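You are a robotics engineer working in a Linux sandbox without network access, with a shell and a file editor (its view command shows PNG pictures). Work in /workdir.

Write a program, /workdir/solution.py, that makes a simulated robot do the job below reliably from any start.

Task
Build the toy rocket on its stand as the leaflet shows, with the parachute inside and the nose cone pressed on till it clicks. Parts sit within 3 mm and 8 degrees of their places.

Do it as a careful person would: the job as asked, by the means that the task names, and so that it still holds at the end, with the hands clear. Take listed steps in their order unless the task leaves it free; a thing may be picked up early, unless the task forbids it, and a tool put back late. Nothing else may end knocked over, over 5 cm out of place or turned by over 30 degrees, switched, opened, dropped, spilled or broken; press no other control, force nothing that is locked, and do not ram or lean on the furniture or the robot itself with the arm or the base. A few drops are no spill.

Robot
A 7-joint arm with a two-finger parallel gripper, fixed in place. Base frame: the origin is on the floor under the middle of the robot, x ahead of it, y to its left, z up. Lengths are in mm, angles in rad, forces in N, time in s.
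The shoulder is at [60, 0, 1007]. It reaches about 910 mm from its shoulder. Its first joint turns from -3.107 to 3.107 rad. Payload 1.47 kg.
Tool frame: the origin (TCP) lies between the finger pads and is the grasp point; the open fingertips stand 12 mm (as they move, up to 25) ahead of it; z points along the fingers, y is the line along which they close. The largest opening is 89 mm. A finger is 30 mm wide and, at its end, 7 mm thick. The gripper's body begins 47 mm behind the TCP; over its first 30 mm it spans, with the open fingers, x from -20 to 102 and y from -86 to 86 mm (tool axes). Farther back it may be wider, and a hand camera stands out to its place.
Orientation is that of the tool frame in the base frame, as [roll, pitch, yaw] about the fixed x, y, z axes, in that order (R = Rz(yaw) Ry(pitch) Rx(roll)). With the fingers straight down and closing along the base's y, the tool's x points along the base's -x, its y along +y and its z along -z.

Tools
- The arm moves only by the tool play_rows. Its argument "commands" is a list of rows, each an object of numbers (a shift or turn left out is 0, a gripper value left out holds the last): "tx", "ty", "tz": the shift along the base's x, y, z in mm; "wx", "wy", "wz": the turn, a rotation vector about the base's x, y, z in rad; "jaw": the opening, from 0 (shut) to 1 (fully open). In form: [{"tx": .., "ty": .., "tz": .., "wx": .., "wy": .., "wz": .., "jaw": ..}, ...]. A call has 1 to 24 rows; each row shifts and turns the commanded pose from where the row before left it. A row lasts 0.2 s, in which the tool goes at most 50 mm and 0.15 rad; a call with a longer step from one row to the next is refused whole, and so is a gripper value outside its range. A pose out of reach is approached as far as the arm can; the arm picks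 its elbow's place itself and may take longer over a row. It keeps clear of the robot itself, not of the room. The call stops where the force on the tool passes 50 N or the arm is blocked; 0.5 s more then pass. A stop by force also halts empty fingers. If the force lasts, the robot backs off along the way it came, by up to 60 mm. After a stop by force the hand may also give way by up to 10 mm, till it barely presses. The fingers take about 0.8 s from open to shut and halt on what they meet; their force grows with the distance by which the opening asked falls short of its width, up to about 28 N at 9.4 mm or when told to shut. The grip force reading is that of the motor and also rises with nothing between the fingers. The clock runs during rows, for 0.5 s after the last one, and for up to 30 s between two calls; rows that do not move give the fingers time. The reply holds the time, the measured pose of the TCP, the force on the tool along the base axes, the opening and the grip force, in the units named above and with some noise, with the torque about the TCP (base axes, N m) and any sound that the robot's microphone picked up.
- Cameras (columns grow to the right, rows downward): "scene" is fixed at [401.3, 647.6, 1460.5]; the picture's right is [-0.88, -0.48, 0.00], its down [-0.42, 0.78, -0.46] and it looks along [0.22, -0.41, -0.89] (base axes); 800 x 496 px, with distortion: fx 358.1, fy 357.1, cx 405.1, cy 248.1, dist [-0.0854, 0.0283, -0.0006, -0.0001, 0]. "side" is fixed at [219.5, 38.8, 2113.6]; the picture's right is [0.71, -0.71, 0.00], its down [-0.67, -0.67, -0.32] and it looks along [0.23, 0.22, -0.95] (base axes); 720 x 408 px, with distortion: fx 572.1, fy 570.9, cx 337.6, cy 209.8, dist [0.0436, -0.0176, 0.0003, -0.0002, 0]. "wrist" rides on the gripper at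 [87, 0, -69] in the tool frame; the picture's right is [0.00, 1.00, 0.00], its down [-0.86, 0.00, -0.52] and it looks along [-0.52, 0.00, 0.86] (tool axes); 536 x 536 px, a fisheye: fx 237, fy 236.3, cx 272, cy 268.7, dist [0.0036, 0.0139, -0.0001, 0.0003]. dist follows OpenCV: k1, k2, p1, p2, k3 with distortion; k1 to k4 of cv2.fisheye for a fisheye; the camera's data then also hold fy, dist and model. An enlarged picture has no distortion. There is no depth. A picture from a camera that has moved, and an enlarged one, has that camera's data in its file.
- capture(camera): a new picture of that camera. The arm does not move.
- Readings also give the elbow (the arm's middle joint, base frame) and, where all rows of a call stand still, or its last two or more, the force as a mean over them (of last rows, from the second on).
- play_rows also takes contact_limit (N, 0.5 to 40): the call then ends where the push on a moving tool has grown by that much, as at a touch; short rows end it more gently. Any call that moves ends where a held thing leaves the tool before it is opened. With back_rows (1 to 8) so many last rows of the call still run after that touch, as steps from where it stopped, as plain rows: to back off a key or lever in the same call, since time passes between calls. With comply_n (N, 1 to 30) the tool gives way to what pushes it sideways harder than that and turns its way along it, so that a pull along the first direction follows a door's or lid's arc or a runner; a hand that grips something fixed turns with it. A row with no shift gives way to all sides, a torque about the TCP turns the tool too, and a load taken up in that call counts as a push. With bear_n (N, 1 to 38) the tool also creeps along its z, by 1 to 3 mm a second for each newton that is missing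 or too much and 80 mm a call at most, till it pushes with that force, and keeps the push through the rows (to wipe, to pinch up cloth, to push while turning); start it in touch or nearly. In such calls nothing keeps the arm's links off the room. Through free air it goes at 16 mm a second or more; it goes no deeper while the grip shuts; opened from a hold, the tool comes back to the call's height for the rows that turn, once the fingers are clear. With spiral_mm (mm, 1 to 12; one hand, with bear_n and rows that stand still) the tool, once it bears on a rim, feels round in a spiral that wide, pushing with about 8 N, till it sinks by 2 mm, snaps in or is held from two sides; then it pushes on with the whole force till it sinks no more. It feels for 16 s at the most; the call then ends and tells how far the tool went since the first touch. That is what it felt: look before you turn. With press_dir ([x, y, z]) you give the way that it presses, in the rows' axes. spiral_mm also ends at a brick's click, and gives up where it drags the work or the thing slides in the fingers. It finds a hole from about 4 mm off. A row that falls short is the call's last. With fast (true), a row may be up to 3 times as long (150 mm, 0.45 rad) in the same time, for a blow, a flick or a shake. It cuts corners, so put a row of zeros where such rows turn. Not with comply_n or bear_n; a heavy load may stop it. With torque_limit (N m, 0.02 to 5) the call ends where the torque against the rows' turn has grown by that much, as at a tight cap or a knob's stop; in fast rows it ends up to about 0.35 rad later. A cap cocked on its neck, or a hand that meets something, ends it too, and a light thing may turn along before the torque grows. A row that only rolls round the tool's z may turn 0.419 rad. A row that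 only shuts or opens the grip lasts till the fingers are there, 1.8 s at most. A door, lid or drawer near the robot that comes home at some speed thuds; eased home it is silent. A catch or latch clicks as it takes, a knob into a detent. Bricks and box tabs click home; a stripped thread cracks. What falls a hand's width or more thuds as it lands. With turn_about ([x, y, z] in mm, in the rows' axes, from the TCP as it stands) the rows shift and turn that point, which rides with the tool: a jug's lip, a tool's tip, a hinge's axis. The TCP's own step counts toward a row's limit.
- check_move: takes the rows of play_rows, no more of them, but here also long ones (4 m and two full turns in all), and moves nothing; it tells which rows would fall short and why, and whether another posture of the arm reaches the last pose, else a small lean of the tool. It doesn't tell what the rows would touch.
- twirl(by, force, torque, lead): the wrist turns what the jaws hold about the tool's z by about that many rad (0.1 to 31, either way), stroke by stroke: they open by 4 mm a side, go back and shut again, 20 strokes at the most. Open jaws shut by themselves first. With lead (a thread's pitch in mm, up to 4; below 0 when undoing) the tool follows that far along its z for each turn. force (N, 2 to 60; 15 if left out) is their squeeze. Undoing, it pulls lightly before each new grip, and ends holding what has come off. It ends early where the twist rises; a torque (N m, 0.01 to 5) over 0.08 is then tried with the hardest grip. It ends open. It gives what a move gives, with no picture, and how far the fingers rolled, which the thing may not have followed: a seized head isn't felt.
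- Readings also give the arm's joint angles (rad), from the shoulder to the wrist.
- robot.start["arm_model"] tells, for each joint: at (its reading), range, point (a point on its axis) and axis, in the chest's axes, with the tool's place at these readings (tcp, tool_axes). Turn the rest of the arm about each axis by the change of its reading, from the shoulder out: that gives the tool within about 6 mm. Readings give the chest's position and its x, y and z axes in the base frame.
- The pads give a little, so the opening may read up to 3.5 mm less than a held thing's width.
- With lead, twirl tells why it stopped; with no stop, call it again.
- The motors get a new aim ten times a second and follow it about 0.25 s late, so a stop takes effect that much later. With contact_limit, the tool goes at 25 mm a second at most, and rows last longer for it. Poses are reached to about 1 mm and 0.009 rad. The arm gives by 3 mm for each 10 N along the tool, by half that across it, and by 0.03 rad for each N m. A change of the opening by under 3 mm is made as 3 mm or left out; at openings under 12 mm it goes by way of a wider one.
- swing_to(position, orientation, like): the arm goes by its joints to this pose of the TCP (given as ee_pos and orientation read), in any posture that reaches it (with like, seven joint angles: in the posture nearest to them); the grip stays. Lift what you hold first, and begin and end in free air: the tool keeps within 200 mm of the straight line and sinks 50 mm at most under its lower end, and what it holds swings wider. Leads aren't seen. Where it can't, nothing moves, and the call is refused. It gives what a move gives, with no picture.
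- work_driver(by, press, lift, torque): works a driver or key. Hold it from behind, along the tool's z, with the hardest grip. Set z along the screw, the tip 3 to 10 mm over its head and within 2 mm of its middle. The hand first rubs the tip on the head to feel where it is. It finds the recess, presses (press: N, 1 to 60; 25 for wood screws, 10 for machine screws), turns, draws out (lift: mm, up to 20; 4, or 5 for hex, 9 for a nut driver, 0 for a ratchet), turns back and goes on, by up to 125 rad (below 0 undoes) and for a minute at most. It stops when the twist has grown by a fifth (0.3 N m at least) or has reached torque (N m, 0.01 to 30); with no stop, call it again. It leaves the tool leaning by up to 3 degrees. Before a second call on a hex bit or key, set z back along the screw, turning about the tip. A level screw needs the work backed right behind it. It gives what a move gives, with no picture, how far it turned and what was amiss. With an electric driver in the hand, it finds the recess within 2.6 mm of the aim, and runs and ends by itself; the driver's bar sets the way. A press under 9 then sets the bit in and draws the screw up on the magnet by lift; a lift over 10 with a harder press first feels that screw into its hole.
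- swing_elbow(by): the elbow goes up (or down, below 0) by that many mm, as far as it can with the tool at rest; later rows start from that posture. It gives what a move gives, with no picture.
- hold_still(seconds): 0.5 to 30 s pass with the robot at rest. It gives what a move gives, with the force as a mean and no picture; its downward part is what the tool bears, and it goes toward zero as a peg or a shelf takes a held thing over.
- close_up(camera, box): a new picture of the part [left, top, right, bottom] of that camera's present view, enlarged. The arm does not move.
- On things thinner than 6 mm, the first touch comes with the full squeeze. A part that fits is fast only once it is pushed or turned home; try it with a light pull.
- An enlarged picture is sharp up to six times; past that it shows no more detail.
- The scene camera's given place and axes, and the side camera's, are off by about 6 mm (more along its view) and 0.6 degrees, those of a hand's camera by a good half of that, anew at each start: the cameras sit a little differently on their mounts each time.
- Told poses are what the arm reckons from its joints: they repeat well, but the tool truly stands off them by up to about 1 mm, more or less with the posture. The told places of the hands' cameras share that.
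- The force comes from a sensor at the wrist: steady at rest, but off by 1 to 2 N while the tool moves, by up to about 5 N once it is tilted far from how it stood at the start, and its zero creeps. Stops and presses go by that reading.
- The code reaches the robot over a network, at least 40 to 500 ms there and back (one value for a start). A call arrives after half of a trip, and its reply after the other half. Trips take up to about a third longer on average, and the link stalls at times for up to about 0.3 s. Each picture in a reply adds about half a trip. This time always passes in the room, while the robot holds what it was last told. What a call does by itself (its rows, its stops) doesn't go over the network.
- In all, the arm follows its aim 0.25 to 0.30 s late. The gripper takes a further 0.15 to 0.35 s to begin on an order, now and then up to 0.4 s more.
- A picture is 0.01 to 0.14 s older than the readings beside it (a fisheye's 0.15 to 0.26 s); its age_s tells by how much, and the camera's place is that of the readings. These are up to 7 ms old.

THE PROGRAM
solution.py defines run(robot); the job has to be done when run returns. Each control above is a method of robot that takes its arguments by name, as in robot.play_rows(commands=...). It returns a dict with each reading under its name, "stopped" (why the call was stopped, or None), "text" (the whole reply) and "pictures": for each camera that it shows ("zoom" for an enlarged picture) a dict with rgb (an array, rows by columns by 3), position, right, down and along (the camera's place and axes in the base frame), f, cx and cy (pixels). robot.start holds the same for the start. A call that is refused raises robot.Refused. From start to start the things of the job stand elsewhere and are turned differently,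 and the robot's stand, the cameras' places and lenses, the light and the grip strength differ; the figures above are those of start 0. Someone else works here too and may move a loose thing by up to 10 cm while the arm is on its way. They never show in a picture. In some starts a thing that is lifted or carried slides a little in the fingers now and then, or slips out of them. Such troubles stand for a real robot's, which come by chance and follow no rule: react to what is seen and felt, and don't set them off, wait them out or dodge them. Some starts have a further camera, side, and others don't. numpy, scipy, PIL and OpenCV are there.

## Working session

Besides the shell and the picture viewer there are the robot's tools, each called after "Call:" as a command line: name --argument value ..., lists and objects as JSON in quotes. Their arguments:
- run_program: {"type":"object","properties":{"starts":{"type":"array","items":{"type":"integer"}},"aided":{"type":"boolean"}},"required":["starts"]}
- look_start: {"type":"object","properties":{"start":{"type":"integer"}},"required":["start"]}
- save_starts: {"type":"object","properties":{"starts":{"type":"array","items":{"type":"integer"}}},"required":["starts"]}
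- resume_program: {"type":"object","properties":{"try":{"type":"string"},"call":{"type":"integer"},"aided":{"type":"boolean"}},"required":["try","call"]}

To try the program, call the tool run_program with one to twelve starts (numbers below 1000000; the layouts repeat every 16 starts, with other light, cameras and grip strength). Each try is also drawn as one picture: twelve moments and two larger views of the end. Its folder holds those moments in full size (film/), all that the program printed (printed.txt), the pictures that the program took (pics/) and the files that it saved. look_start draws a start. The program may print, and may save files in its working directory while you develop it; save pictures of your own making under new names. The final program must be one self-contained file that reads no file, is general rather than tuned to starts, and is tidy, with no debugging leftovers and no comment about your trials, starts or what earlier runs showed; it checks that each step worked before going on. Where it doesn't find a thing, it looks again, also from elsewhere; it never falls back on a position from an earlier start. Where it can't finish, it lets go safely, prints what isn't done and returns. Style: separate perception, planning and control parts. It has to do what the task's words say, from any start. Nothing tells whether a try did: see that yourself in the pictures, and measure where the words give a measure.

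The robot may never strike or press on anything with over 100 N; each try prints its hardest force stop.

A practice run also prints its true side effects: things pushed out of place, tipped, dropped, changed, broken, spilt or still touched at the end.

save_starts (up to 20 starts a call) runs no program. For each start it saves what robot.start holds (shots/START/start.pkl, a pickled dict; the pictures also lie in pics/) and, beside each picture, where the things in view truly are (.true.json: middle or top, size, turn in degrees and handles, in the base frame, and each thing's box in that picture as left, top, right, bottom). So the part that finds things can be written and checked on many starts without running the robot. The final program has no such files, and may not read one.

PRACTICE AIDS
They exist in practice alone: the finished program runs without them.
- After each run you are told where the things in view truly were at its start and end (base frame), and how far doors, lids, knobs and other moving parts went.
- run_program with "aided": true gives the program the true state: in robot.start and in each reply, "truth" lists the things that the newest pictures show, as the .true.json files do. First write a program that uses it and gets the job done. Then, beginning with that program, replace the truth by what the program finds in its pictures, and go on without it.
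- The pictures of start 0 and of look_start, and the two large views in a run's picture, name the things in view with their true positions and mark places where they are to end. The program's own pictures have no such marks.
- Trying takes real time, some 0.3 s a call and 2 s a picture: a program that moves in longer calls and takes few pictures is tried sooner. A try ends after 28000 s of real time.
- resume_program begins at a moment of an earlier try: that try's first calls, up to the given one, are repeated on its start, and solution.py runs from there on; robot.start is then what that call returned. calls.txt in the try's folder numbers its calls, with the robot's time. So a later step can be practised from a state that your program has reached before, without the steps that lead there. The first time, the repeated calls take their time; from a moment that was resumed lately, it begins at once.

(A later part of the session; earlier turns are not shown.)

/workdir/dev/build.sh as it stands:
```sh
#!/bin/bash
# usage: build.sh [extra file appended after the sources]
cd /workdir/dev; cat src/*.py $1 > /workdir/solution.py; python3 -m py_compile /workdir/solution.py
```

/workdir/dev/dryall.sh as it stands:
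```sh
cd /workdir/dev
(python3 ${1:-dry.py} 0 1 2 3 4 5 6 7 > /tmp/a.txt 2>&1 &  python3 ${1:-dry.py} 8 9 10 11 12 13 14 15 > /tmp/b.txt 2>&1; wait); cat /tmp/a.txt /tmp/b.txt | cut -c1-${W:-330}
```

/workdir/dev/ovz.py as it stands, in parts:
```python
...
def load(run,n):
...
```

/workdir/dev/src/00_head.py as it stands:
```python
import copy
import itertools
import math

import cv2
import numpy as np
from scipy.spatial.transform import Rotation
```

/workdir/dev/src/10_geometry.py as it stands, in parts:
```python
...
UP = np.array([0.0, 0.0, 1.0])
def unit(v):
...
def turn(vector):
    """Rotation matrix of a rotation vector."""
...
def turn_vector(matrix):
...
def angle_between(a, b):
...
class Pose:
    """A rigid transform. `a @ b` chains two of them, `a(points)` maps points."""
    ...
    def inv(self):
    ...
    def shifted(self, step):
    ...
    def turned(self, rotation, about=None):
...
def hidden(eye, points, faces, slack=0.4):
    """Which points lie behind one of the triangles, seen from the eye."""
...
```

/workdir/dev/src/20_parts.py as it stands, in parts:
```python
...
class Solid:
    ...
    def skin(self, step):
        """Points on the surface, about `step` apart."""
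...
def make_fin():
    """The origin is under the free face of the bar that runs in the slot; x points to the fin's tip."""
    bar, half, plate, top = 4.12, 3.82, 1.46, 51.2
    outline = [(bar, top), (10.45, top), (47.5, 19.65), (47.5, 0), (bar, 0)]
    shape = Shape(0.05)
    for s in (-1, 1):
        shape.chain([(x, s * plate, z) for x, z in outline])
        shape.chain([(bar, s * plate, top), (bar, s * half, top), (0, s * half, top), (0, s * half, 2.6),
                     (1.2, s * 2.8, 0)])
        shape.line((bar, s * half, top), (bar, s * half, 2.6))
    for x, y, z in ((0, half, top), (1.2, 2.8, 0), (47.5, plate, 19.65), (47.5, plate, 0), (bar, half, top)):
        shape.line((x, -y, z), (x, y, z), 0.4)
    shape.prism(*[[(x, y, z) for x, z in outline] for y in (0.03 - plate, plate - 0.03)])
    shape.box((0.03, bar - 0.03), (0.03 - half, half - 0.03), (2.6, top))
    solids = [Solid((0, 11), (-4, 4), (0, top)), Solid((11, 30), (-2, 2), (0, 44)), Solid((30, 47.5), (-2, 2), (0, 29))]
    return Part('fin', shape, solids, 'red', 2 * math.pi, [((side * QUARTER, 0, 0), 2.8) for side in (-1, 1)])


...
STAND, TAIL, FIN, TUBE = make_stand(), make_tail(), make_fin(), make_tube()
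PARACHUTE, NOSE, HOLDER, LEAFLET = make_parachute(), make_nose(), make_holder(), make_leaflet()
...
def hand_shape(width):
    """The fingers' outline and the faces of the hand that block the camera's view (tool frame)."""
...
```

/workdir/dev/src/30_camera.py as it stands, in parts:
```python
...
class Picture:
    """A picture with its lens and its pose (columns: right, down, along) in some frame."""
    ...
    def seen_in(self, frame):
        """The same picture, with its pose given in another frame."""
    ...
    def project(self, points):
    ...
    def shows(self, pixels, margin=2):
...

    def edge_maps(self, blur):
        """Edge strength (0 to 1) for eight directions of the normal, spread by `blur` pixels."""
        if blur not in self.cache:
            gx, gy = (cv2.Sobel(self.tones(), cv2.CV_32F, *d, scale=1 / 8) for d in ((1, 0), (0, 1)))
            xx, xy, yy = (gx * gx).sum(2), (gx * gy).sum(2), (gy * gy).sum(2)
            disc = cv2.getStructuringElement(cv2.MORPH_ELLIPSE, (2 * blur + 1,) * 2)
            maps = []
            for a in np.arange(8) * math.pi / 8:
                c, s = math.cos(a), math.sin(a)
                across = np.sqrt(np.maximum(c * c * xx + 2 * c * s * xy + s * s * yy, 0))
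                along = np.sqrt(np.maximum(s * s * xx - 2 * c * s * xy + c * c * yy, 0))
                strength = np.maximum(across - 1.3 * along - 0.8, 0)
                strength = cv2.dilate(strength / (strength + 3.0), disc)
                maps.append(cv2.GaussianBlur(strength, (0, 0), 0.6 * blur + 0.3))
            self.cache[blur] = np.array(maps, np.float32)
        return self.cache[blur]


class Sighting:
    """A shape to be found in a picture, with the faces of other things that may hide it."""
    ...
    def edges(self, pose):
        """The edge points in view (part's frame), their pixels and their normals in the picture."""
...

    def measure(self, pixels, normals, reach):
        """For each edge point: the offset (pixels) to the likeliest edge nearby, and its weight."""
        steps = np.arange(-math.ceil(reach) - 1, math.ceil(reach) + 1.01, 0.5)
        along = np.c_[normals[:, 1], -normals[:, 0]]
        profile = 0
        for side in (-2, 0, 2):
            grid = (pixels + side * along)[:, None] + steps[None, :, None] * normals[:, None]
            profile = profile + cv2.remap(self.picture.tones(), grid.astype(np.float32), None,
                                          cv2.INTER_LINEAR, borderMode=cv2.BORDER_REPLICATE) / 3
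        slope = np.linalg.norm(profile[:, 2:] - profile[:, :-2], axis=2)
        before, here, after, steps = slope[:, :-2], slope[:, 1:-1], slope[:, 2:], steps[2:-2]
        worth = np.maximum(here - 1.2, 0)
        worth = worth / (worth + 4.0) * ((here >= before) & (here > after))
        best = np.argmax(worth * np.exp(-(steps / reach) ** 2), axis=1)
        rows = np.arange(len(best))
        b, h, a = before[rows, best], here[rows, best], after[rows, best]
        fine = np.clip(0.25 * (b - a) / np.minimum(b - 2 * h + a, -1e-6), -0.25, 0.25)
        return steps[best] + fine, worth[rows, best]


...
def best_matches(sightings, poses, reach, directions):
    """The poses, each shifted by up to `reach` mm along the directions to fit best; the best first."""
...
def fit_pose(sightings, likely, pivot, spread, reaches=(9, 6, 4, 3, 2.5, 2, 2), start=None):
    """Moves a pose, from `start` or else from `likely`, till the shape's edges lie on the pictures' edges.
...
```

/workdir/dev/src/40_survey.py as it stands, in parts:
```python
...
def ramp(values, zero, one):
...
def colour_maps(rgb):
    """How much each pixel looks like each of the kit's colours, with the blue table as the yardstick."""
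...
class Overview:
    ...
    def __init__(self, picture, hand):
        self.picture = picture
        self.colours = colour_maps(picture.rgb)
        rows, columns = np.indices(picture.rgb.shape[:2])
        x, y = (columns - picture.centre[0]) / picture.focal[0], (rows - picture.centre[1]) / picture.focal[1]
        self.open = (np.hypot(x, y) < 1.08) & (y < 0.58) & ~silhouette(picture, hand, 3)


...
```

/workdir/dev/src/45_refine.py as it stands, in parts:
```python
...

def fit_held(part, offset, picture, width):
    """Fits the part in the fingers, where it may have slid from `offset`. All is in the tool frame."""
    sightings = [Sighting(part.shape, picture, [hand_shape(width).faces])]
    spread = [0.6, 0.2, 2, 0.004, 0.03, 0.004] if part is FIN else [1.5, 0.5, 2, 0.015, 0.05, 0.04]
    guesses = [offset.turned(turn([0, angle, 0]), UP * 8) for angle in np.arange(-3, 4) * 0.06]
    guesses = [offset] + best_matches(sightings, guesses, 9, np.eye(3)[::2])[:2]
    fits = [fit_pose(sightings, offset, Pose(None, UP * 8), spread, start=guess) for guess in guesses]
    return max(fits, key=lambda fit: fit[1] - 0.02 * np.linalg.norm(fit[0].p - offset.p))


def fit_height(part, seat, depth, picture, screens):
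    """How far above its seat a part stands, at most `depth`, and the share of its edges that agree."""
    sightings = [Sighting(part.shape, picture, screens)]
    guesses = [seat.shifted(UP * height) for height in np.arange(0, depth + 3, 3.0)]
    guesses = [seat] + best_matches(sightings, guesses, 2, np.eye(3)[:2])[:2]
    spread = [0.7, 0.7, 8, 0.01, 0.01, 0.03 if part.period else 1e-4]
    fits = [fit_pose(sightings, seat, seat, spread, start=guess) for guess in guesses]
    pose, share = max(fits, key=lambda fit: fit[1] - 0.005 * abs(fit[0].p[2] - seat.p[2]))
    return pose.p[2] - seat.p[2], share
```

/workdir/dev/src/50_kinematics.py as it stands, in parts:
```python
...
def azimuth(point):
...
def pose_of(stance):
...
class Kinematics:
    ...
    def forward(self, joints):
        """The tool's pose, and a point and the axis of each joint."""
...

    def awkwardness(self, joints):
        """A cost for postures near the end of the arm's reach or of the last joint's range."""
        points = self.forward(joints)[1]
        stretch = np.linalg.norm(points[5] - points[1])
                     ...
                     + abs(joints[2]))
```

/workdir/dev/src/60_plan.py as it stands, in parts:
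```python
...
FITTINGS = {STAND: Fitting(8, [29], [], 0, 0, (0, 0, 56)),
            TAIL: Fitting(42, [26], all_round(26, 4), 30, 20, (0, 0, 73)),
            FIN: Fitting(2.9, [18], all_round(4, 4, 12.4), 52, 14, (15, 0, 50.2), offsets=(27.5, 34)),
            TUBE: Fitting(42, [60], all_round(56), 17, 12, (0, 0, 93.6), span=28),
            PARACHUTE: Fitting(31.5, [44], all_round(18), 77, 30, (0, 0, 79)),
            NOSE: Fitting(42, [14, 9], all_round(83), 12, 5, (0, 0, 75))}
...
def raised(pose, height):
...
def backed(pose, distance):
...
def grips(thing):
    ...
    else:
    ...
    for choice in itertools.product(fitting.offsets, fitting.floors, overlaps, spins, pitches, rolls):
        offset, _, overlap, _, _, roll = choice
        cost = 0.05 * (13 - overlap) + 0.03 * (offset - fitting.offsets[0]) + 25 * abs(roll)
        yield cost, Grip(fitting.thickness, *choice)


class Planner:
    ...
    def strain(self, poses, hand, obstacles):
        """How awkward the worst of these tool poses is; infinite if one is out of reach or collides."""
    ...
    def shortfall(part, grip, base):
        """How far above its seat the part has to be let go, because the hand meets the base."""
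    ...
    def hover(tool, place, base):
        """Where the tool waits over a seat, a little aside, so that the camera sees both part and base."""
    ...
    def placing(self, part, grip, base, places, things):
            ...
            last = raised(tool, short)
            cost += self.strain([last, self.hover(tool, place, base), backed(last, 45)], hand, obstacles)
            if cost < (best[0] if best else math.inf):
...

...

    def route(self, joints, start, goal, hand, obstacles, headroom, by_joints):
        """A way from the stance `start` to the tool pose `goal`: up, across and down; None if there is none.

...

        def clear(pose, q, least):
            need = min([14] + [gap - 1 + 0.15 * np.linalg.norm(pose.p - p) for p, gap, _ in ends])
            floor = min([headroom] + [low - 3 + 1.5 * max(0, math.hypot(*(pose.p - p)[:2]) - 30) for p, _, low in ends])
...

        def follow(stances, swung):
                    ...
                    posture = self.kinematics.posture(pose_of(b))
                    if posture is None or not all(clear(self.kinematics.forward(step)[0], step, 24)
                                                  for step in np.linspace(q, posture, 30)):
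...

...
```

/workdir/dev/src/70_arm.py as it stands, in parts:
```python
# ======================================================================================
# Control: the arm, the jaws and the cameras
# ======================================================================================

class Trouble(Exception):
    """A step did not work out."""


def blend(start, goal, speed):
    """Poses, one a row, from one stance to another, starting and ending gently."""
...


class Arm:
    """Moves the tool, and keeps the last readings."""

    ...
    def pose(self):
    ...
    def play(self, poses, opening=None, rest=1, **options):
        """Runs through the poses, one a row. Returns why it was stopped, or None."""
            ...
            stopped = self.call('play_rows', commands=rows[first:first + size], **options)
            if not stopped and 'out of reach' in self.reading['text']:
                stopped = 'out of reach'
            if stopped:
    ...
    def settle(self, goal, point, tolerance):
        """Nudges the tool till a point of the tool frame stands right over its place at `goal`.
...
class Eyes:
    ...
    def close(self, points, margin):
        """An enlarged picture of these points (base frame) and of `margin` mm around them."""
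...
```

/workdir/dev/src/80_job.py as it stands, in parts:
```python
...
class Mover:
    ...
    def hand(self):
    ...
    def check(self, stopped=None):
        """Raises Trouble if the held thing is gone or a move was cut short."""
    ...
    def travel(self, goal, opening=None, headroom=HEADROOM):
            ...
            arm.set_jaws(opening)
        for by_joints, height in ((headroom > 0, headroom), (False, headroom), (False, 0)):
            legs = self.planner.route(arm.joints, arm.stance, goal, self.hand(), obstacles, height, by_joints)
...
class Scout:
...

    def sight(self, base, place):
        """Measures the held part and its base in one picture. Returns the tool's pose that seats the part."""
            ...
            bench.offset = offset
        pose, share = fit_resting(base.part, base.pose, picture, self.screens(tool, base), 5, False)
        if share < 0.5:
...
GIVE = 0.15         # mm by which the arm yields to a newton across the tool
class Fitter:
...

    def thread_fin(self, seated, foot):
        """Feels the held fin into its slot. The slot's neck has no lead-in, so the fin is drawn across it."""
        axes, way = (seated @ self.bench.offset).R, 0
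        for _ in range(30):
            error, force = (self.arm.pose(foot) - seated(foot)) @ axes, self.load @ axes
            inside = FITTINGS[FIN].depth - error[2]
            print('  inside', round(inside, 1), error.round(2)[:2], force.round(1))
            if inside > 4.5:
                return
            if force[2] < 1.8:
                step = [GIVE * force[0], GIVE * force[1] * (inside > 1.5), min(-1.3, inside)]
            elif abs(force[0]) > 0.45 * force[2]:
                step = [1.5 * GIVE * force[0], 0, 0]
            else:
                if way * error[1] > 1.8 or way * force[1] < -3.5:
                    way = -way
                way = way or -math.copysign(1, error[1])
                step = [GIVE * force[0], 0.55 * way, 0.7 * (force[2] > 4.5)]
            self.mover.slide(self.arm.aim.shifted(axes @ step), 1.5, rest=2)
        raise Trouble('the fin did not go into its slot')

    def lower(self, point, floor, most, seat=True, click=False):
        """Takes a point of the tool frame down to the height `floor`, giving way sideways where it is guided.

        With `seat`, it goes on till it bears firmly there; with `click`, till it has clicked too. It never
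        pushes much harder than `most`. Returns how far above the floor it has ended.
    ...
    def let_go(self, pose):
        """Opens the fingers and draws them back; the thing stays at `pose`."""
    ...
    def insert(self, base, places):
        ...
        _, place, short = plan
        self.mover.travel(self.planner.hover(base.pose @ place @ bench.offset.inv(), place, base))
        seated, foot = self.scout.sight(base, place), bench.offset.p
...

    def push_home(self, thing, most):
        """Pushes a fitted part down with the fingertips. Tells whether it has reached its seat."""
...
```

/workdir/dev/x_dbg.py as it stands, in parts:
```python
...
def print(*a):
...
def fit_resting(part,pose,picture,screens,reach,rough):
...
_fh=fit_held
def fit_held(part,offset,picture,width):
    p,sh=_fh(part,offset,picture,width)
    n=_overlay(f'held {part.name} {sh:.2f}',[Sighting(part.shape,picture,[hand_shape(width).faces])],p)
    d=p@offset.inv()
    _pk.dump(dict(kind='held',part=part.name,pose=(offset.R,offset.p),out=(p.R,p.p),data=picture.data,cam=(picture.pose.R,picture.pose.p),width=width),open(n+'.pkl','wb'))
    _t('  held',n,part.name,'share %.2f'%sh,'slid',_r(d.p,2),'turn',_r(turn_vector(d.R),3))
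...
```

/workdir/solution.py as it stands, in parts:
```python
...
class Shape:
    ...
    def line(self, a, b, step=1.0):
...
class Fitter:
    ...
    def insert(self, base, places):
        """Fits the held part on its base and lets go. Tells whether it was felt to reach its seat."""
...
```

```bash
cd /workdir/dev; python3 - <<'E'
def rep(f,a,b,n=1):
    s=open('src/'+f).read(); assert s.count(a)>=1,(f,a); open('src/'+f,'w').write(s.replace(a,b,n))
open('ed.py','w').write('''def rep(f,a,b):
    s=open('/workdir/dev/src/'+f).read(); assert s.count(a)==1,(f,s.count(a),a); open('/workdir/dev/src/'+f,'w').write(s.replace(a,b))
def between(f,a,b,new):
    """replace from the start of a up to (not including) b"""
    s=open('/workdir/dev/src/'+f).read(); assert s.count(a)==1,(f,s.count(a),a); i=s.index(a); j=s.index(b,i+1) if b else len(s)
    open('/workdir/dev/src/'+f,'w').write(s[:i]+new+s[j:])
''')
from ed import *
rep('30_camera.py','''    def measure(self, pixels, normals, reach):''','''    def hue(self, pose, colour):
        """How much of the shape's face in view has the colour named."""
        picture, faces = self.picture, pose(self.shape.faces)
        blends = np.array([c for c in itertools.product(range(1, 6), repeat=3) if sum(c) == 7]) / 7
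        normals = np.cross(faces[:, 1] - faces[:, 0], faces[:, 2] - faces[:, 0])
        areas = np.abs((normals * unit(faces.mean(1) - picture.pose.p)).sum(1)).repeat(len(blends))
        points = (blends @ faces).reshape(-1, 3)
        pixels = picture.project(points)
        keep = picture.shows(pixels) & ~hidden(picture.pose.p, points, np.concatenate([faces, self.screens]))
        u, v = pixels[keep].round().astype(int).T
        return float(picture.colours()[colour][v, u] @ areas[keep] / (areas[keep].sum() + 1e-6))

    def measure(self, pixels, normals, reach):''')
rep('30_camera.py','''    def edge_maps(self, blur):''','''    def colours(self):
        if 'colours' not in self.cache:
            self.cache['colours'] = colour_maps(self.rgb)
        return self.cache['colours']

    def edge_maps(self, blur):''')
rep('40_survey.py','self.colours = colour_maps(picture.rgb)','self.colours = picture.colours()')
between('45_refine.py','def fit_held(','def fit_height','''def fit_held(part, offset, picture, width, down):
    """Fits the part in the fingers, where it may have turned or slid `down` from `offset`. All is in the tool frame."""
    sighting, pads = Sighting(part.shape, picture, [hand_shape(width).faces]), Pose(None, UP * 8)
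    spread = [0.6, 0.2, 2, 0.004, 0.03, 0.004] if part is FIN else [1.5, 0.5, 2, 0.015, 0.05, 0.04]
    slides = [unit(down * [1, 0, 1]) * distance for distance in range(0, 37, 6)]
    guesses = [offset.turned(turn([0, k * 0.07, 0]), pads.p).shifted(slide) for k in range(-5, 6) for slide in slides]
    guesses = [offset] + best_matches([sighting], guesses, 3, np.eye(3)[::2])[:8]
    fits = [fit_pose([sighting], guess, pads, spread) for guess in guesses]

    def merit(fit):
        change = np.linalg.norm(fit[0](part.skin) - offset(part.skin), axis=1).max()
        return fit[1] + 0.5 * sighting.hue(fit[0], part.colour) - 0.08 * ramp(change, 0, 4) - 0.002 * change
    return max(fits, key=merit)


''')
E
bash build.sh x_none.py; cat > t_held.py <<'E'
import sys,glob,pickle,time
from ovz import *
PARTS={p.name:p for p in (TAIL,FIN,TUBE,PARACHUTE,NOSE)}
rng=np.random.default_rng(0)
for f in sorted(glob.glob('/workdir/runs/019_*/o*.pkl')):
    d=pickle.load(open(f,'rb'))
    if d['kind']!='held' or (len(sys.argv)>1 and not any(a in f for a in sys.argv[1:])): continue
    part=PARTS[d['part']]; pic=Picture(d['data'],Pose(*d['cam'])); out=Pose(*d['out']); pose=Pose(*d['pose']); down=-pose.axis
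    o=[]
    for k in range(3):
        g=pose if k==0 else out.shifted(-down*rng.uniform(3,25)).turned(turn([0,rng.uniform(-.15,.15)*(k-1),0]),UP*8)
        t=time.time(); p,sh=fit_held(part,g,pic,d['width'],down); e=out.inv()@p
        o.append(f"{sh:.2f} {np.round(e.p,1).tolist()} {angle_between(e.axis,UP):.2f}")
    print(f[-10:-4],part.name[:4],'T' if pose.R[0,0]>0 else 'b',' | '.join(o),'%.1fs'%(time.time()-t))
E
python3 t_held.py start0 start4 start9
```

```text
0/o013 tail T 0.95 [-0.2, 0.0, -0.1] 0.00 | 0.94 [-0.1, 0.0, -0.0] 0.00 | 0.95 [-0.2, 0.0, -0.1] 0.00 0.3s
0/o019 fin T 0.79 [-2.1, -0.0, -16.9] 0.10 | 0.82 [0.8, 0.1, -12.5] 0.07 | 0.82 [-2.1, -0.0, -17.9] 0.07 0.2s
0/o024 fin b 0.91 [0.0, 0.0, 0.0] 0.00 | 0.91 [-0.0, 0.0, 0.0] 0.00 | 0.95 [-1.0, -0.1, 2.4] 0.02 0.2s
0/o036 fin T 0.76 [-6.8, -0.2, -3.9] 0.16 | 0.77 [-0.7, -0.2, -10.7] 0.14 | 0.80 [-5.6, -0.2, 0.9] 0.26 0.2s
4/o010 tail T 0.95 [-0.0, 0.0, -0.2] 0.00 | 0.94 [-0.0, 0.0, -0.1] 0.00 | 0.94 [0.1, -0.0, 0.0] 0.00 0.3s
4/o016 fin T 0.78 [0.6, 0.0, 0.7] 0.01 | 0.75 [0.8, -0.0, 0.5] 0.00 | 0.75 [0.5, -0.0, 0.5] 0.01 0.1s
4/o022 fin T 0.73 [1.1, -0.0, -0.7] 0.05 | 0.75 [6.9, 0.1, -9.5] 0.35 | 0.74 [-2.9, 0.1, 0.2] 0.14 0.2s
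4/o028 fin T 0.76 [0.0, 0.0, -0.0] 0.00 | 0.76 [3.4, 0.1, 0.3] 0.05 | 0.74 [0.3, -0.0, 0.2] 0.00 0.1s
4/o037 fin T 0.85 [0.0, 0.0, 0.0] 0.00 | 0.83 [0.4, -0.0, 0.0] 0.01 | 0.82 [2.2, -0.0, -0.4] 0.07 0.1s
4/o043 body T 0.98 [-0.0, -0.0, -0.0] 0.00 | 0.98 [0.0, -0.0, 0.1] 0.00 | 0.97 [0.0, -0.0, 0.1] 0.00 0.2s
4/o049 para T 0.97 [-0.1, -0.0, 0.0] 0.00 | 0.98 [0.2, 0.1, -0.1] 0.01 | 0.98 [0.1, 0.0, -0.5] 0.02 0.2s
4/o055 nose T 0.98 [0.2, 0.0, 0.2] 0.01 | 0.98 [0.0, 0.0, 0.1] 0.00 | 0.98 [-0.0, -0.0, -0.0] 0.00 0.3s
9/o010 tail T 0.89 [-0.1, 0.0, 0.1] 0.00 | 0.90 [0.0, 0.0, -0.1] 0.00 | 0.89 [-0.0, 0.0, -0.0] 0.00 0.3s
9/o016 fin T 0.94 [-8.8, 0.7, 4.0] 0.21 | 0.86 [0.0, -0.0, 0.5] 0.01 | 0.85 [0.1, -0.0, 1.6] 0.02 0.2s
```

```bash
cd /workdir/dev; cat ovz.py; python3 - <<'E'
import pickle,cv2,numpy as np,sys
sys.path.insert(0,'/workdir')
from solution import *
ims=[]
for f in ('019_start0/o036','019_start9/o016','019_start4/o022','019_start4/o016','019_start0/o019'):
    d=pickle.load(open(f'/workdir/runs/{f}.pkl','rb')); pic=Picture(d['data'],Pose(*d['cam'])); out=Pose(*d['out'])
    px=pic.project(out([[47.5,0,0],[47.5,0,19.65],[10.45,0,51.2],[0,0,51.2]])); c=int(px[0,0])
    im=(255*(pic.rgb[:,c-45:c+45,::-1]/255.)**.7).astype(np.uint8); im=cv2.resize(im,None,fx=1.6,fy=1.6,interpolation=cv2.INTER_CUBIC)
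    for u in px: cv2.line(im,(110,int(u[1]*1.6)),(144,int(u[1]*1.6)),(0,255,0),1)
    ims.append(im)
cv2.imwrite('/workdir/view/m.png',np.hstack(ims))
E
```

```text
import sys,cv2,glob,pickle,numpy as np
from mont import mont
src=''.join(open(f).read() for f in sorted(glob.glob('/workdir/dev/src/*.py'))); exec(src)
PARTS={p.name:p for p in (STAND,TAIL,FIN,TUBE,PARACHUTE,NOSE,HOLDER)}
def load(run,n):
    d=pickle.load(open(glob.glob(f'/workdir/runs/{run}*')[0]+f'/o{int(n):03d}.pkl','rb'))
    d['pic']=Picture(d['data'],Pose(*d['cam'])); d['P']=PARTS[d['part']]
    d['scr']=d['screens'] if 'screens' in d else [hand_shape(d['width']).faces]
    return d
def draw(d,pose,box=None,k=3):
    im=(255*(d['pic'].rgb[:,:,::-1]/255.)**0.6).astype(np.uint8)
    _,px,_=Sighting(d['P'].shape,d['pic'],d['scr']).edges(pose)
    if box is None:
        c=(px.min(0)+px.max(0))/2; h=(px.max(0)-px.min(0)).max()/2+10; box=np.clip(np.r_[c-h,c+h],0,535).astype(int)
    im=im[box[1]:box[3],box[0]:box[2]]; k=760/max(im.shape[:2])
    im=cv2.resize(im,None,fx=k,fy=k,interpolation=cv2.INTER_CUBIC)
    for u in (px-box[:2]+0.5)*k-0.5: cv2.circle(im,(int(u[0]*8),int(u[1]*8)),8,(0,255,0),-1,cv2.LINE_AA,3)
    out=np.zeros((760,760,3),np.uint8); out[:im.shape[0],:im.shape[1]]=im[:760,:760]; return out
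if __name__=='__main__':
    ims=[]
    for a in sys.argv[1:]:
        run,n=a.split(':'); d=load(run,n); ims.append(draw(d,Pose(*d['out'])))
    mont(ims,min(2,len(ims)),'/workdir/view/m.png')
```

View /workdir/view/m.png

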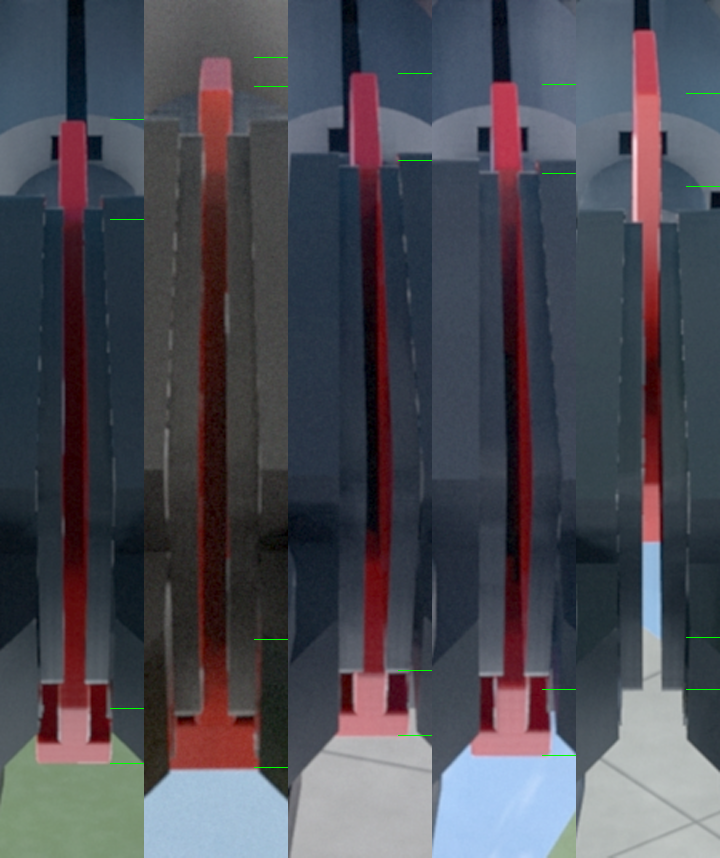

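```bash
cd /workdir/dev; python3 - <<'E'
from ed import *
between('30_camera.py','    def hue(','    def measure(','''    def cover(self, pose, colour):
        """By how many pixels more of the shape's face in view has the colour named than lacks it."""
        picture, faces = self.picture, pose(self.shape.faces)
        blends = np.array([c for c in itertools.product(range(1, 8), repeat=3) if sum(c) == 9]) / 9
        rays = faces.mean(1) - picture.pose.p
        normals = np.cross(faces[:, 1] - faces[:, 0], faces[:, 2] - faces[:, 0])
        areas = np.abs((normals * unit(rays)).sum(1)) / (rays ** 2).sum(1) * picture.focal[0] ** 2 / 2 / len(blends)
        points = (blends @ faces).reshape(-1, 3)
        pixels = picture.project(points)
        keep = picture.shows(pixels) & ~hidden(picture.pose.p, points, np.concatenate([faces, self.screens]))
        u, v = pixels[keep].round().astype(int).T
        return float((2 * picture.colours()[colour][v, u] - 1) @ areas.repeat(len(blends))[keep])

''')
between('45_refine.py','def fit_held(','def fit_height','''def fit_held(part, offset, picture, width, down):
    """Fits the part in the fingers, where it may have turned or slid `down` from `offset`. All is in the tool frame."""
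    sighting, pads = Sighting(part.shape, picture, [hand_shape(width).faces]), Pose(None, UP * 8)
    spread = [0.6, 0.2, 2, 0.004, 0.03, 0.004] if part is FIN else [1.5, 0.5, 2, 0.015, 0.05, 0.04]
    fits = [fit_pose([sighting], offset, pads, spread)]
    for slide in range(0, 37, 4):
        guesses = [offset.turned(turn([0, k * 0.07, 0]), pads.p).shifted(slide * unit(down * [1, 0, 1])) for k in range(-5, 6)]
        fits += [fit_pose([sighting], guess, pads, spread) for guess in best_matches([sighting], guesses, 2, np.eye(3)[::2])[:2]]
    covers = np.array([sighting.cover(pose, part.colour) for pose, _ in fits])
    changes = np.array([np.linalg.norm(pose(part.skin) - offset(part.skin), axis=1).max() for pose, _ in fits])
    merits = [share for _, share in fits] + 0.8 * covers / max(covers.max(), 1000) - 0.12 * ramp(changes, 0, 4)
    return fits[np.argmax(merits)]


''')
rep('20_parts.py',"shape.line((x, -y, z), (x, y, z), 0.4)","shape.line((x, -y, z), (x, y, z), 0.25)")
E
python3 t_held.py start0 start4 start9 start3| grep fin
```

```text
0/o019 fin T 0.80 [-1.9, 0.0, -18.1] 0.06 | 0.75 [6.3, 0.0, -22.5] 0.28 | 0.81 [-2.1, -0.0, -17.9] 0.07 0.3s
0/o024 fin b 0.92 [-0.1, 0.0, 0.0] 0.00 | 0.94 [1.7, -0.1, 2.2] 0.07 | 0.92 [-1.2, -0.1, 2.6] 0.03 0.3s
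0/o036 fin T 0.74 [0.1, -0.0, -0.0] 0.00 | 0.77 [0.1, -0.0, -0.1] 0.00 | 0.73 [0.8, -0.0, -0.1] 0.02 0.3s
3/o016 fin T 0.84 [0.0, 0.0, -0.0] 0.00 | 0.85 [1.3, -0.0, 1.2] 0.02 | 0.83 [-0.1, -0.0, 0.5] 0.02 0.3s
3/o018 fin T 0.86 [-0.0, -0.0, 0.0] 0.00 | 0.92 [2.3, -0.0, 0.8] 0.01 | 0.92 [2.3, -0.0, 0.8] 0.01 0.3s
3/o020 fin T 0.87 [0.0, 0.0, 0.0] 0.00 | 0.92 [2.3, 0.0, 0.8] 0.01 | 0.89 [1.5, 0.0, 0.1] 0.02 0.3s
3/o022 fin T 0.83 [0.0, -0.0, 0.0] 0.00 | 0.90 [3.2, -0.0, 0.3] 0.05 | 0.88 [1.8, -0.0, 1.2] 0.02 0.3s
3/o024 fin T 0.87 [1.5, 0.0, -0.2] 0.04 | 0.86 [2.4, 0.0, 0.2] 0.04 | 0.86 [1.4, 0.0, 0.1] 0.02 0.3s
3/o026 fin T 0.85 [0.1, 0.0, 0.0] 0.00 | 0.91 [2.2, 0.0, 0.8] 0.01 | 0.90 [1.7, -0.0, 1.3] 0.02 0.3s
3/o028 fin T 0.84 [1.4, 0.0, -0.2] 0.03 | 0.91 [3.0, 0.0, 0.3] 0.05 | 0.92 [2.4, 0.0, 0.7] 0.02 0.3s
3/o034 fin b 0.96 [-0.1, 0.0, 0.0] 0.00 | 0.96 [-0.2, -0.0, 0.2] 0.00 | 0.96 [-0.2, -0.0, 0.2] 0.00 0.3s
3/o040 fin T 0.84 [1.8, -0.0, -0.0] 0.03 | 0.84 [1.0, -0.0, 0.1] 0.02 | 0.84 [1.8, -0.0, 0.2] 0.03 0.3s
3/o046 fin T 0.80 [1.5, -0.0, 0.2] 0.02 | 0.78 [9.6, -0.1, -6.8] 0.34 | 0.70 [7.3, -0.1, -0.3] 0.20 0.3s
4/o016 fin T 0.70 [-0.2, -0.0, -1.0] 0.03 | 0.77 [0.8, -0.0, 0.5] 0.00 | 0.75 [0.6, -0.0, 0.8] 0.01 0.3s
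4/o022 fin T 0.75 [1.0, -0.0, -0.7] 0.05 | 0.62 [-1.5, 0.1, 6.1] 0.26 | 0.65 [-1.2, 0.1, 7.0] 0.27 0.3s
4/o028 fin T 0.81 [0.3, 0.1, 0.0] 0.01 | 0.66 [-1.2, 0.1, 9.2] 0.32 | 0.73 [1.5, 0.1, 3.0] 0.02 0.3s
4/o037 fin T 0.85 [0.2, 0.0, 0.1] 0.00 | 0.85 [0.4, -0.0, 0.0] 0.01 | 0.84 [0.3, -0.0, 0.1] 0.00 0.3s
9/o016 fin T 0.90 [-4.3, 0.6, -0.8] 0.07 | 0.82 [-3.2, -0.1, 6.8] 0.15 | 0.81 [-3.3, -0.1, 6.2] 0.15 0.3s
```

```bash
cd /workdir/dev; cat > /tmp/t2.py <<'E'
import sys; sys.path.insert(0,'/workdir/dev')
from ovz import *
def cross(S,pose):
    _,px,n=S.edges(pose); o,w=S.measure(px,n,2.5); ok=(abs(o)<1.6)&(w>0.1); g=abs(n[:,1])>0.7
    return ok[g].sum(),g.sum(),ok[~g].mean()
for f in sorted(glob.glob('/workdir/runs/019_*/o*.pkl')):
    d=pickle.load(open(f,'rb'))
    if d['kind']!='held' or d['part']!='fin' or ('start3' in f and 19<int(f[-7:-4])<29): continue
    pic=Picture(d['data'],Pose(*d['cam'])); offset=Pose(*d['pose']); part=FIN; down=-offset.axis
    S,pads=Sighting(part.shape,pic,[hand_shape(d['width']).faces]),Pose(None,UP*8)
    spread=[0.6,0.2,2,0.004,0.03,0.004]
    fits=[fit_pose([S],offset,pads,spread)]
    for slide in range(0,37,4):
        guesses=[offset.turned(turn([0,k*0.07,0]),pads.p).shifted(slide*unit(down*[1,0,1])) for k in range(-5,6)]
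        fits+=[fit_pose([S],g,pads,spread) for g in best_matches([S],guesses,2,np.eye(3)[::2])[:2]]
    R=[(S.cover(p,'red'),sh,cross(S,p),offset.inv()@p) for p,sh in fits]
    show=lambda r:'c%.0f s%.2f x%d/%d %s %.2f'%(r[0],r[1],r[2][0],r[2][1],np.round(r[3].p[::2],1).tolist(),turn_vector(r[3].R)[1])
    print(f[-10:-4],'T' if offset.R[0,0]>0 else 'b',show(R[0]),'|',show(max(R,key=lambda r:r[0])),'|',show(max(R,key=lambda r:r[2][0]-0.5*r[2][1])))
E
python3 /tmp/t2.py
```

```text
0/o019 T c-350 s0.49 x17/82 [-0.5, 0.3] 0.02 | c3124 s0.75 x30/53 [-0.1, -24.7] 0.06 | c821 s0.85 x57/70 [6.8, -9.2] -0.23
0/o024 b c4950 s0.92 x106/106 [-0.3, 0.1] 0.01 | c4950 s0.92 x106/106 [-0.3, 0.1] 0.01 | c4950 s0.92 x106/106 [-0.3, 0.1] 0.01
0/o036 T c6006 s0.74 x77/85 [0.4, 0.4] -0.01 | c6055 s0.61 x57/85 [1.6, 1.1] -0.01 | c6006 s0.74 x77/85 [0.4, 0.4] -0.01
3/o016 T c3144 s0.84 x64/82 [-0.0, 0.5] -0.00 | c3718 s0.68 x78/84 [2.4, 1.3] -0.02 | c3718 s0.68 x78/84 [2.4, 1.3] -0.02
3/o018 T c2889 s0.86 x65/82 [-0.0, 0.1] 0.00 | c2889 s0.86 x65/82 [-0.0, 0.1] 0.00 | c2743 s0.85 x66/83 [1.4, -0.1] -0.03
3/o034 b c5039 s0.96 x106/106 [-0.5, 0.4] 0.01 | c5039 s0.96 x106/106 [-0.5, 0.4] 0.01 | c5039 s0.96 x106/106 [-0.5, 0.4] 0.01
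3/o040 T c3580 s0.76 x67/85 [0.4, -0.3] -0.00 | c3999 s0.84 x83/85 [2.1, -0.4] -0.04 | c3999 s0.84 x83/85 [2.1, -0.4] -0.04
3/o046 T c1276 s0.79 x84/85 [1.6, -0.6] -0.03 | c1384 s0.80 x81/85 [2.9, -0.4] -0.05 | c1378 s0.80 x85/85 [2.2, -0.4] -0.04
4/o016 T c2546 s0.79 x69/82 [1.4, 0.4] -0.03 | c3017 s0.70 x61/84 [0.6, -0.7] -0.05 | c2585 s0.78 x73/82 [1.3, 0.9] -0.02
4/o022 T c1648 s0.59 x61/83 [-0.2, 0.8] 0.00 | c1963 s0.75 x72/80 [2.4, -2.2] -0.07 | c1963 s0.75 x72/80 [2.4, -2.2] -0.07
4/o028 T c2765 s0.81 x77/83 [1.0, 0.8] -0.02 | c2765 s0.81 x77/83 [1.0, 0.8] -0.02 | c2724 s0.82 x82/83 [1.4, 0.9] -0.02
4/o037 T c2981 s0.85 x84/86 [0.9, 0.3] -0.02 | c3377 s0.63 x36/85 [-3.9, 2.0] 0.13 | c2981 s0.85 x84/86 [0.9, 0.3] -0.02
9/o016 T c5254 s0.78 x52/75 [-0.7, 0.6] 0.01 | c6397 s0.90 x74/77 [-5.0, -0.1] 0.08 | c6397 s0.90 x74/77 [-5.0, -0.1] 0.08
```

```bash
cd /workdir/dev; python3 - <<'E'
from ed import *
rep('45_refine.py',"""    merits = [share for _, share in fits] + 0.8 * covers / max(covers.max(), 1000) - 0.12 * ramp(changes, 0, 4)
""","""    doubt = 0.4 if part is FIN and offset.R[0, 0] > 0 else 0.15        # seen tip first, a fin tells little
    merits = [share for _, share in fits] + 0.8 * covers / max(covers.max(), 1000) - doubt * ramp(changes, 0, 4)
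""")
rep('60_plan.py',"""        offset, _, overlap, _, _, roll = choice
        cost = 0.05 * (13 - overlap) + 0.03 * (offset - fitting.offsets[0]) + 25 * abs(roll)
""","""        offset, _, overlap, spin, _, roll = choice
        cost = 0.05 * (13 - overlap) + 0.03 * (offset - fitting.offsets[0]) + 25 * abs(roll)
        cost += 2.5 * (part is FIN and not spin)        # the camera is to see the fin's bar
""")
rep('60_plan.py',"(15, 0, 50.2), offsets","(22.5, 0, 45.6), offsets")
rep('60_plan.py',"""    def route(self, joints, start, goal, hand, obstacles, headroom, by_joints):""","""    def route(self, joints, start, goal, hand, obstacles, headroom, by_joints, margin):""")
rep('60_plan.py',"""            need = min([14] + [gap - 1 + 0.15 * np.linalg.norm(pose.p - p) for p, gap, _ in ends])""",
"""            need = min([margin] + [gap - 1 + 0.01 * margin * np.linalg.norm(pose.p - p) for p, gap, _ in ends])""")
rep('60_plan.py',"clear(self.kinematics.forward(step)[0], step, 24)","clear(self.kinematics.forward(step)[0], step, margin + 10)")
between('70_arm.py','def blend(','class Arm','''def eased(length):
    """How much of a way is done after each row, if it takes `length` rows at full speed and begins and ends gently."""
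    speeds = [1.0] * math.ceil(length) if length < 0.3 else [0.3, 0.7] + [1.0] * max(0, math.ceil(length - 2)) + [0.7, 0.3]
    return np.cumsum(speeds) / sum(speeds)


def blend(start, goal, speed):
    """Poses, one a row, from one stance to another."""
    a, b = pose_of(start), pose_of(goal)
    swing = abs(goal[5] - start[5] + azimuth(b.p) - azimuth(a.p)) + 1.3 * np.linalg.norm((goal - start)[3:5])
    return [pose_of(start + share * (goal - start)) for share in eased(max(np.linalg.norm(b.p - a.p) / speed, swing / 0.125))]


''')
rep('50_kinematics.py','''    def awkwardness(''','''    def sweep(self, start, goal, speed):
        """The tool's poses, one a row, while the joints go evenly from one posture to another."""
        poses = [self.forward(joints)[0] for joints in np.linspace(start, goal, 13)]
        pace = max(max(np.linalg.norm(b.p - a.p) / speed, np.linalg.norm(turn_vector(b.R @ a.R.T)) / 0.125)
                   for a, b in zip(poses, poses[1:]))
        return [self.forward(start + share * (goal - start))[0] for share in eased(12 * pace + 1e-3)]

    def awkwardness(''')
between('80_job.py','        for by_joints, height in (','''

# ======================================================================================
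# The job: looking''','''        for by_joints, height, margin in ((headroom > 0, headroom, 14), (False, headroom, 14), (True, 0, 4), (False, 0, 4)):
            legs = self.planner.route(arm.joints, arm.stance, goal, self.hand(), obstacles, height, by_joints, margin)
            if legs is not None and self.follow(legs):
                return
        raise Trouble('there is no free way')

    def follow(self, legs):
        """Goes along a route. Returns False if the robot refuses its swing."""
        arm = self.arm
        for stance, posture in legs:
            if posture is None:
                self.check(arm.play(blend(arm.stance, stance, 35), rest=1 + (stance is legs[-1][0])))
                continue
            if self.bench.held:         # a swing is too brisk for carrying, and only rights the elbow afterwards
                stopped = arm.play(self.planner.kinematics.sweep(arm.joints, posture, 35))
                self.check(stopped != OUT_OF_REACH and stopped)
                if not stopped and np.abs(arm.joints - posture).max() < 0.2:
                    continue
            try:
                stopped = arm.swing(pose_of(stance), posture)
            except Trouble:
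                return False
            self.check(stopped)
        return True
''')
rep('70_arm.py',"""            if not stopped and 'out of reach' in self.reading['text']:
                stopped = 'out of reach'""","""            if not stopped and OUT_OF_REACH in self.reading['text']:
                stopped = OUT_OF_REACH""")
rep('70_arm.py',"class Trouble(","OUT_OF_REACH = 'out of reach'\n\n\nclass Trouble(")
between('80_job.py','    def sight(','        pose, share = fit_resting(base.part','''    def fit_grip(self, *points):
        """Measures how the held part sits in the fingers, in a picture that also shows these points.

        Returns that picture and the tool's pose.
        """
        bench, part = self.bench, self.bench.held.part
        low = (self.arm.pose @ bench.offset)(part.skin[part.skin[:, 2] < 60])
        picture, tool = self.eyes.close(np.vstack([low, *points]), 6)
        offset, share = fit_held(part, bench.offset, picture.seen_in(tool), self.arm.width, -tool.R[2])
        if share > 0.4:
            change = np.linalg.norm(offset(part.skin) - bench.offset(part.skin), axis=1).max()
            bench.offset = offset
            if change > 5:
                raise Trouble(f'the {part.name} has slid in the fingers')
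        return picture, tool

    def check_grip(self):
        held = self.arm.pose @ self.bench.offset
        self.fit_grip(held(self.bench.held.part.skin) - UP * 25)

    def sight(self, base, place):
        """Measures the held part and its base in one picture. Returns the tool's pose that seats the part."""
        bench, part = self.bench, self.bench.held.part
        picture, tool = self.fit_grip(base.pose(base.part.skin[base.part.skin[:, 2] > base.part.height - 45]))
''')
between('80_job.py','    def thread_fin(','    def lower(','''    def thread_fin(self, seated, foot):
        """Feels the held fin into its slot.

        The slot's neck and lips have no lead-in, so the fin is drawn across the neck and eased inward.
        """
        axes, way, touch = (seated @ self.bench.offset).R, 0, 1.0
        for _ in range(36):
            error, force = (self.arm.pose(foot) - seated(foot)) @ axes, self.load @ axes
            inside = FITTINGS[FIN].depth - error[2]
            print('  inside', round(inside, 1), error.round(2)[:2], force.round(1))
            if force[2] < 1.8:
                if inside > touch + 3.5:
                    return
                step = [GIVE * force[0], GIVE * force[1] * (inside > touch + 0.5), min(-1.3, inside)]
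            elif abs(force[0]) > 0.45 * force[2]:
                step = [1.5 * GIVE * force[0], 0, 0]
            else:
                if way * error[1] > 1.6 or way * force[1] < -3.5:
                    way = -way
                way, touch = way or -math.copysign(1, error[1]), inside
                step = [GIVE * force[0] - 0.2, 0.55 * way, 0.7 * (force[2] > 4.5)]
            self.mover.slide(self.arm.aim.shifted(axes @ step), 1.5, rest=2)
        raise Trouble('the fin did not go into its slot')

''')
between('80_job.py','        self.mover.travel(self.planner.hover(base.pose','    def push_home','''        hover = self.planner.hover(base.pose @ place @ bench.offset.inv(), place, base)
        self.mover.travel(raised(hover, 25))
        self.scout.check_grip()
        try:
            self.mover.slide(hover, 5, contact_limit=4)
            seated, foot = self.scout.sight(base, place), bench.offset.p
            short = self.planner.shortfall(thing.part, bench.offset.inv(), base) or short
            thing.place = base.pose.inv() @ seated @ bench.offset
            if thing.part is FIN:
                seated = seated.shifted(-0.4 * (seated @ bench.offset).R[:, 0])
            over = raised(seated, fitting.depth + 3)
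            self.mover.slide(raised(seated, max(arm.aim.p[2] - seated.p[2], base.part.height - place.p[2] + 6)), 8, rest=0)
            self.mover.slide(over, 5, rest=2, contact_limit=4)
            arm.settle(over, foot, 0.35)
            self.free = arm.force
            if thing.part is FIN:
                self.thread_fin(seated, foot)
            left = self.lower(foot, seated(foot)[2] + short, 14, seat=not short) + short
            print(thing.part.name, 'left', round(left, 2), 'planned', short)
            if left > fitting.depth - fitting.least + 2:
                raise Trouble(f'the {thing.part.name} did not go in')
        except Trouble:
            arm.slide(raised(arm.aim, max(0, hover.p[2] + 25 - arm.aim.p[2])), 4)
            raise
        thing.base, thing.slack = base, base.slack
        self.let_go(raised(base.pose @ thing.place, max(left, 0)))
        return abs(left) < 2 and not short

''')
rep('60_plan.py',"""            cost += self.strain([last, self.hover(tool, place, base), backed(last, 45)], hand, obstacles)""",
"""            cost += self.strain([last, raised(self.hover(tool, place, base), 25), backed(last, 45)], hand, obstacles)""")
s=open('x_dbg.py').read()
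s=s.replace("def fit_held(part,offset,picture,width):\n    p,sh=_fh(part,offset,picture,width)","def fit_held(part,offset,picture,width,down):\n    p,sh=_fh(part,offset,picture,width,down)").replace("width=width),open","width=width,down=down),open")
open('x_dbg.py','w').write(s)
E
bash build.sh x_none.py; bash dryall.sh
```

```text
0 stan 24/24 tail 0/0 finb 0/0 finb 0/0 finb 0/0 finb 6/6 body 0/0 para 0/0 nose 27/72 | 164 calls 11s
1 tail 0/0 finb 0/0 finb 0/0 finb 0/0 finb 0/0 body 0/0 para 0/0 nose 33/66 | 148 calls 14s
2 tail 6/6 finb 6/6 finb 0/0 finb 0/0 finb 0/0 body 0/0 para 0/0 nose 33/66 | 150 calls 13s
3 tail 0/0 finb 0/0 finb 0/0 finb 0/0 finb 0/0 body 0/0 para 0/0 nose 3/102 | 146 calls 8s
4 tail 6/6 finb 6/6 finb 6/6 finb 6/6 finb 0/0 body 0/0 para 0/0 nose 21/78 | 151 calls 11s
5 tail 0/0 finb 0/0 finb 6/6 finb 0/0 finb 0/0 body 0/0 para 0/0 nose 21/78 | 145 calls 8s
6 tail 0/0 finb 6/6 finb 6/6 finb 6/6 finb 6/6 body 0/0 para 0/0 nose 15/84 | 150 calls 10s
7 tail 0/0 finb 0/0 finb 0/0 finb 0/0 finb 6/6 body 0/0 para 0/0 nose 3/102 | 147 calls 7s
8 tail 0/0 finb 0/0 finb 0/0 finb 0/0 finb 6/6 body 0/0 para 0/0 nose 27/72 | 145 calls 10s
9 tail 6/6 finb 18/18 push finb 6/6 finb 6/6 finb 0/0 body 0/0 para 6/6 nose 27/72 | 161 calls 10s
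10 tail 0/0 finb 3/0 finb 2/0 finb 0/0 finb 6/6 body 0/0 para 0/0 nose 27/72 | 150 calls 12s
11 tail 0/0 finb 0/0 finb 0/0 finb 0/0 finb 6/6 body 0/0 para 0/0 nose 33/66 | 146 calls 12s
/workdir/solution.py:1335: UserWarning: Gimbal lock detected. Setting third angle to zero since it is not possible to uniquely determine all angles.
  self.reading = getattr(self.robot, control)(**arguments)
12 tail 0/0 finb 0/0 finb 0/0 finb 0/0 finb 6/6 body 0/0 para 12/12 nose 9/90 | 142 calls 9s
13 tail 0/0 finb 12/12 push finb 6/6 finb 6/6 finT 0/0 body 0/0 para 0/0 nose 3/96 | 160 calls 9s
14 tail 0/0 finb 6/6 finb 0/0 finb 0/0 finb 6/6 body 0/0 para 0/0 nose 21/78 | 149 calls 10s
/workdir/solution.py:1506: UserWarning: Gimbal lock detected. Setting third angle to zero since it is not possible to uniquely determine all angles.
  if legs is not None and self.follow(legs):
15 tail 0/0 finb 18/18 push finb 6/6 finb 6/6 finb 0/0 body 0/0 para 0/0 nose 9/90 | 161 calls 7s
```

```bash
cd /workdir/dev; python3 - <<'E'
from ed import *
rep('00_head.py',"import math\n","import math\nimport warnings\n")
rep('00_head.py',"from scipy.spatial.transform import Rotation\n","from scipy.spatial.transform import Rotation\n\nwarnings.filterwarnings('ignore', 'Gimbal lock')\n")
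E
bash build.sh x_dbg.py
```

```text
(no output)
```

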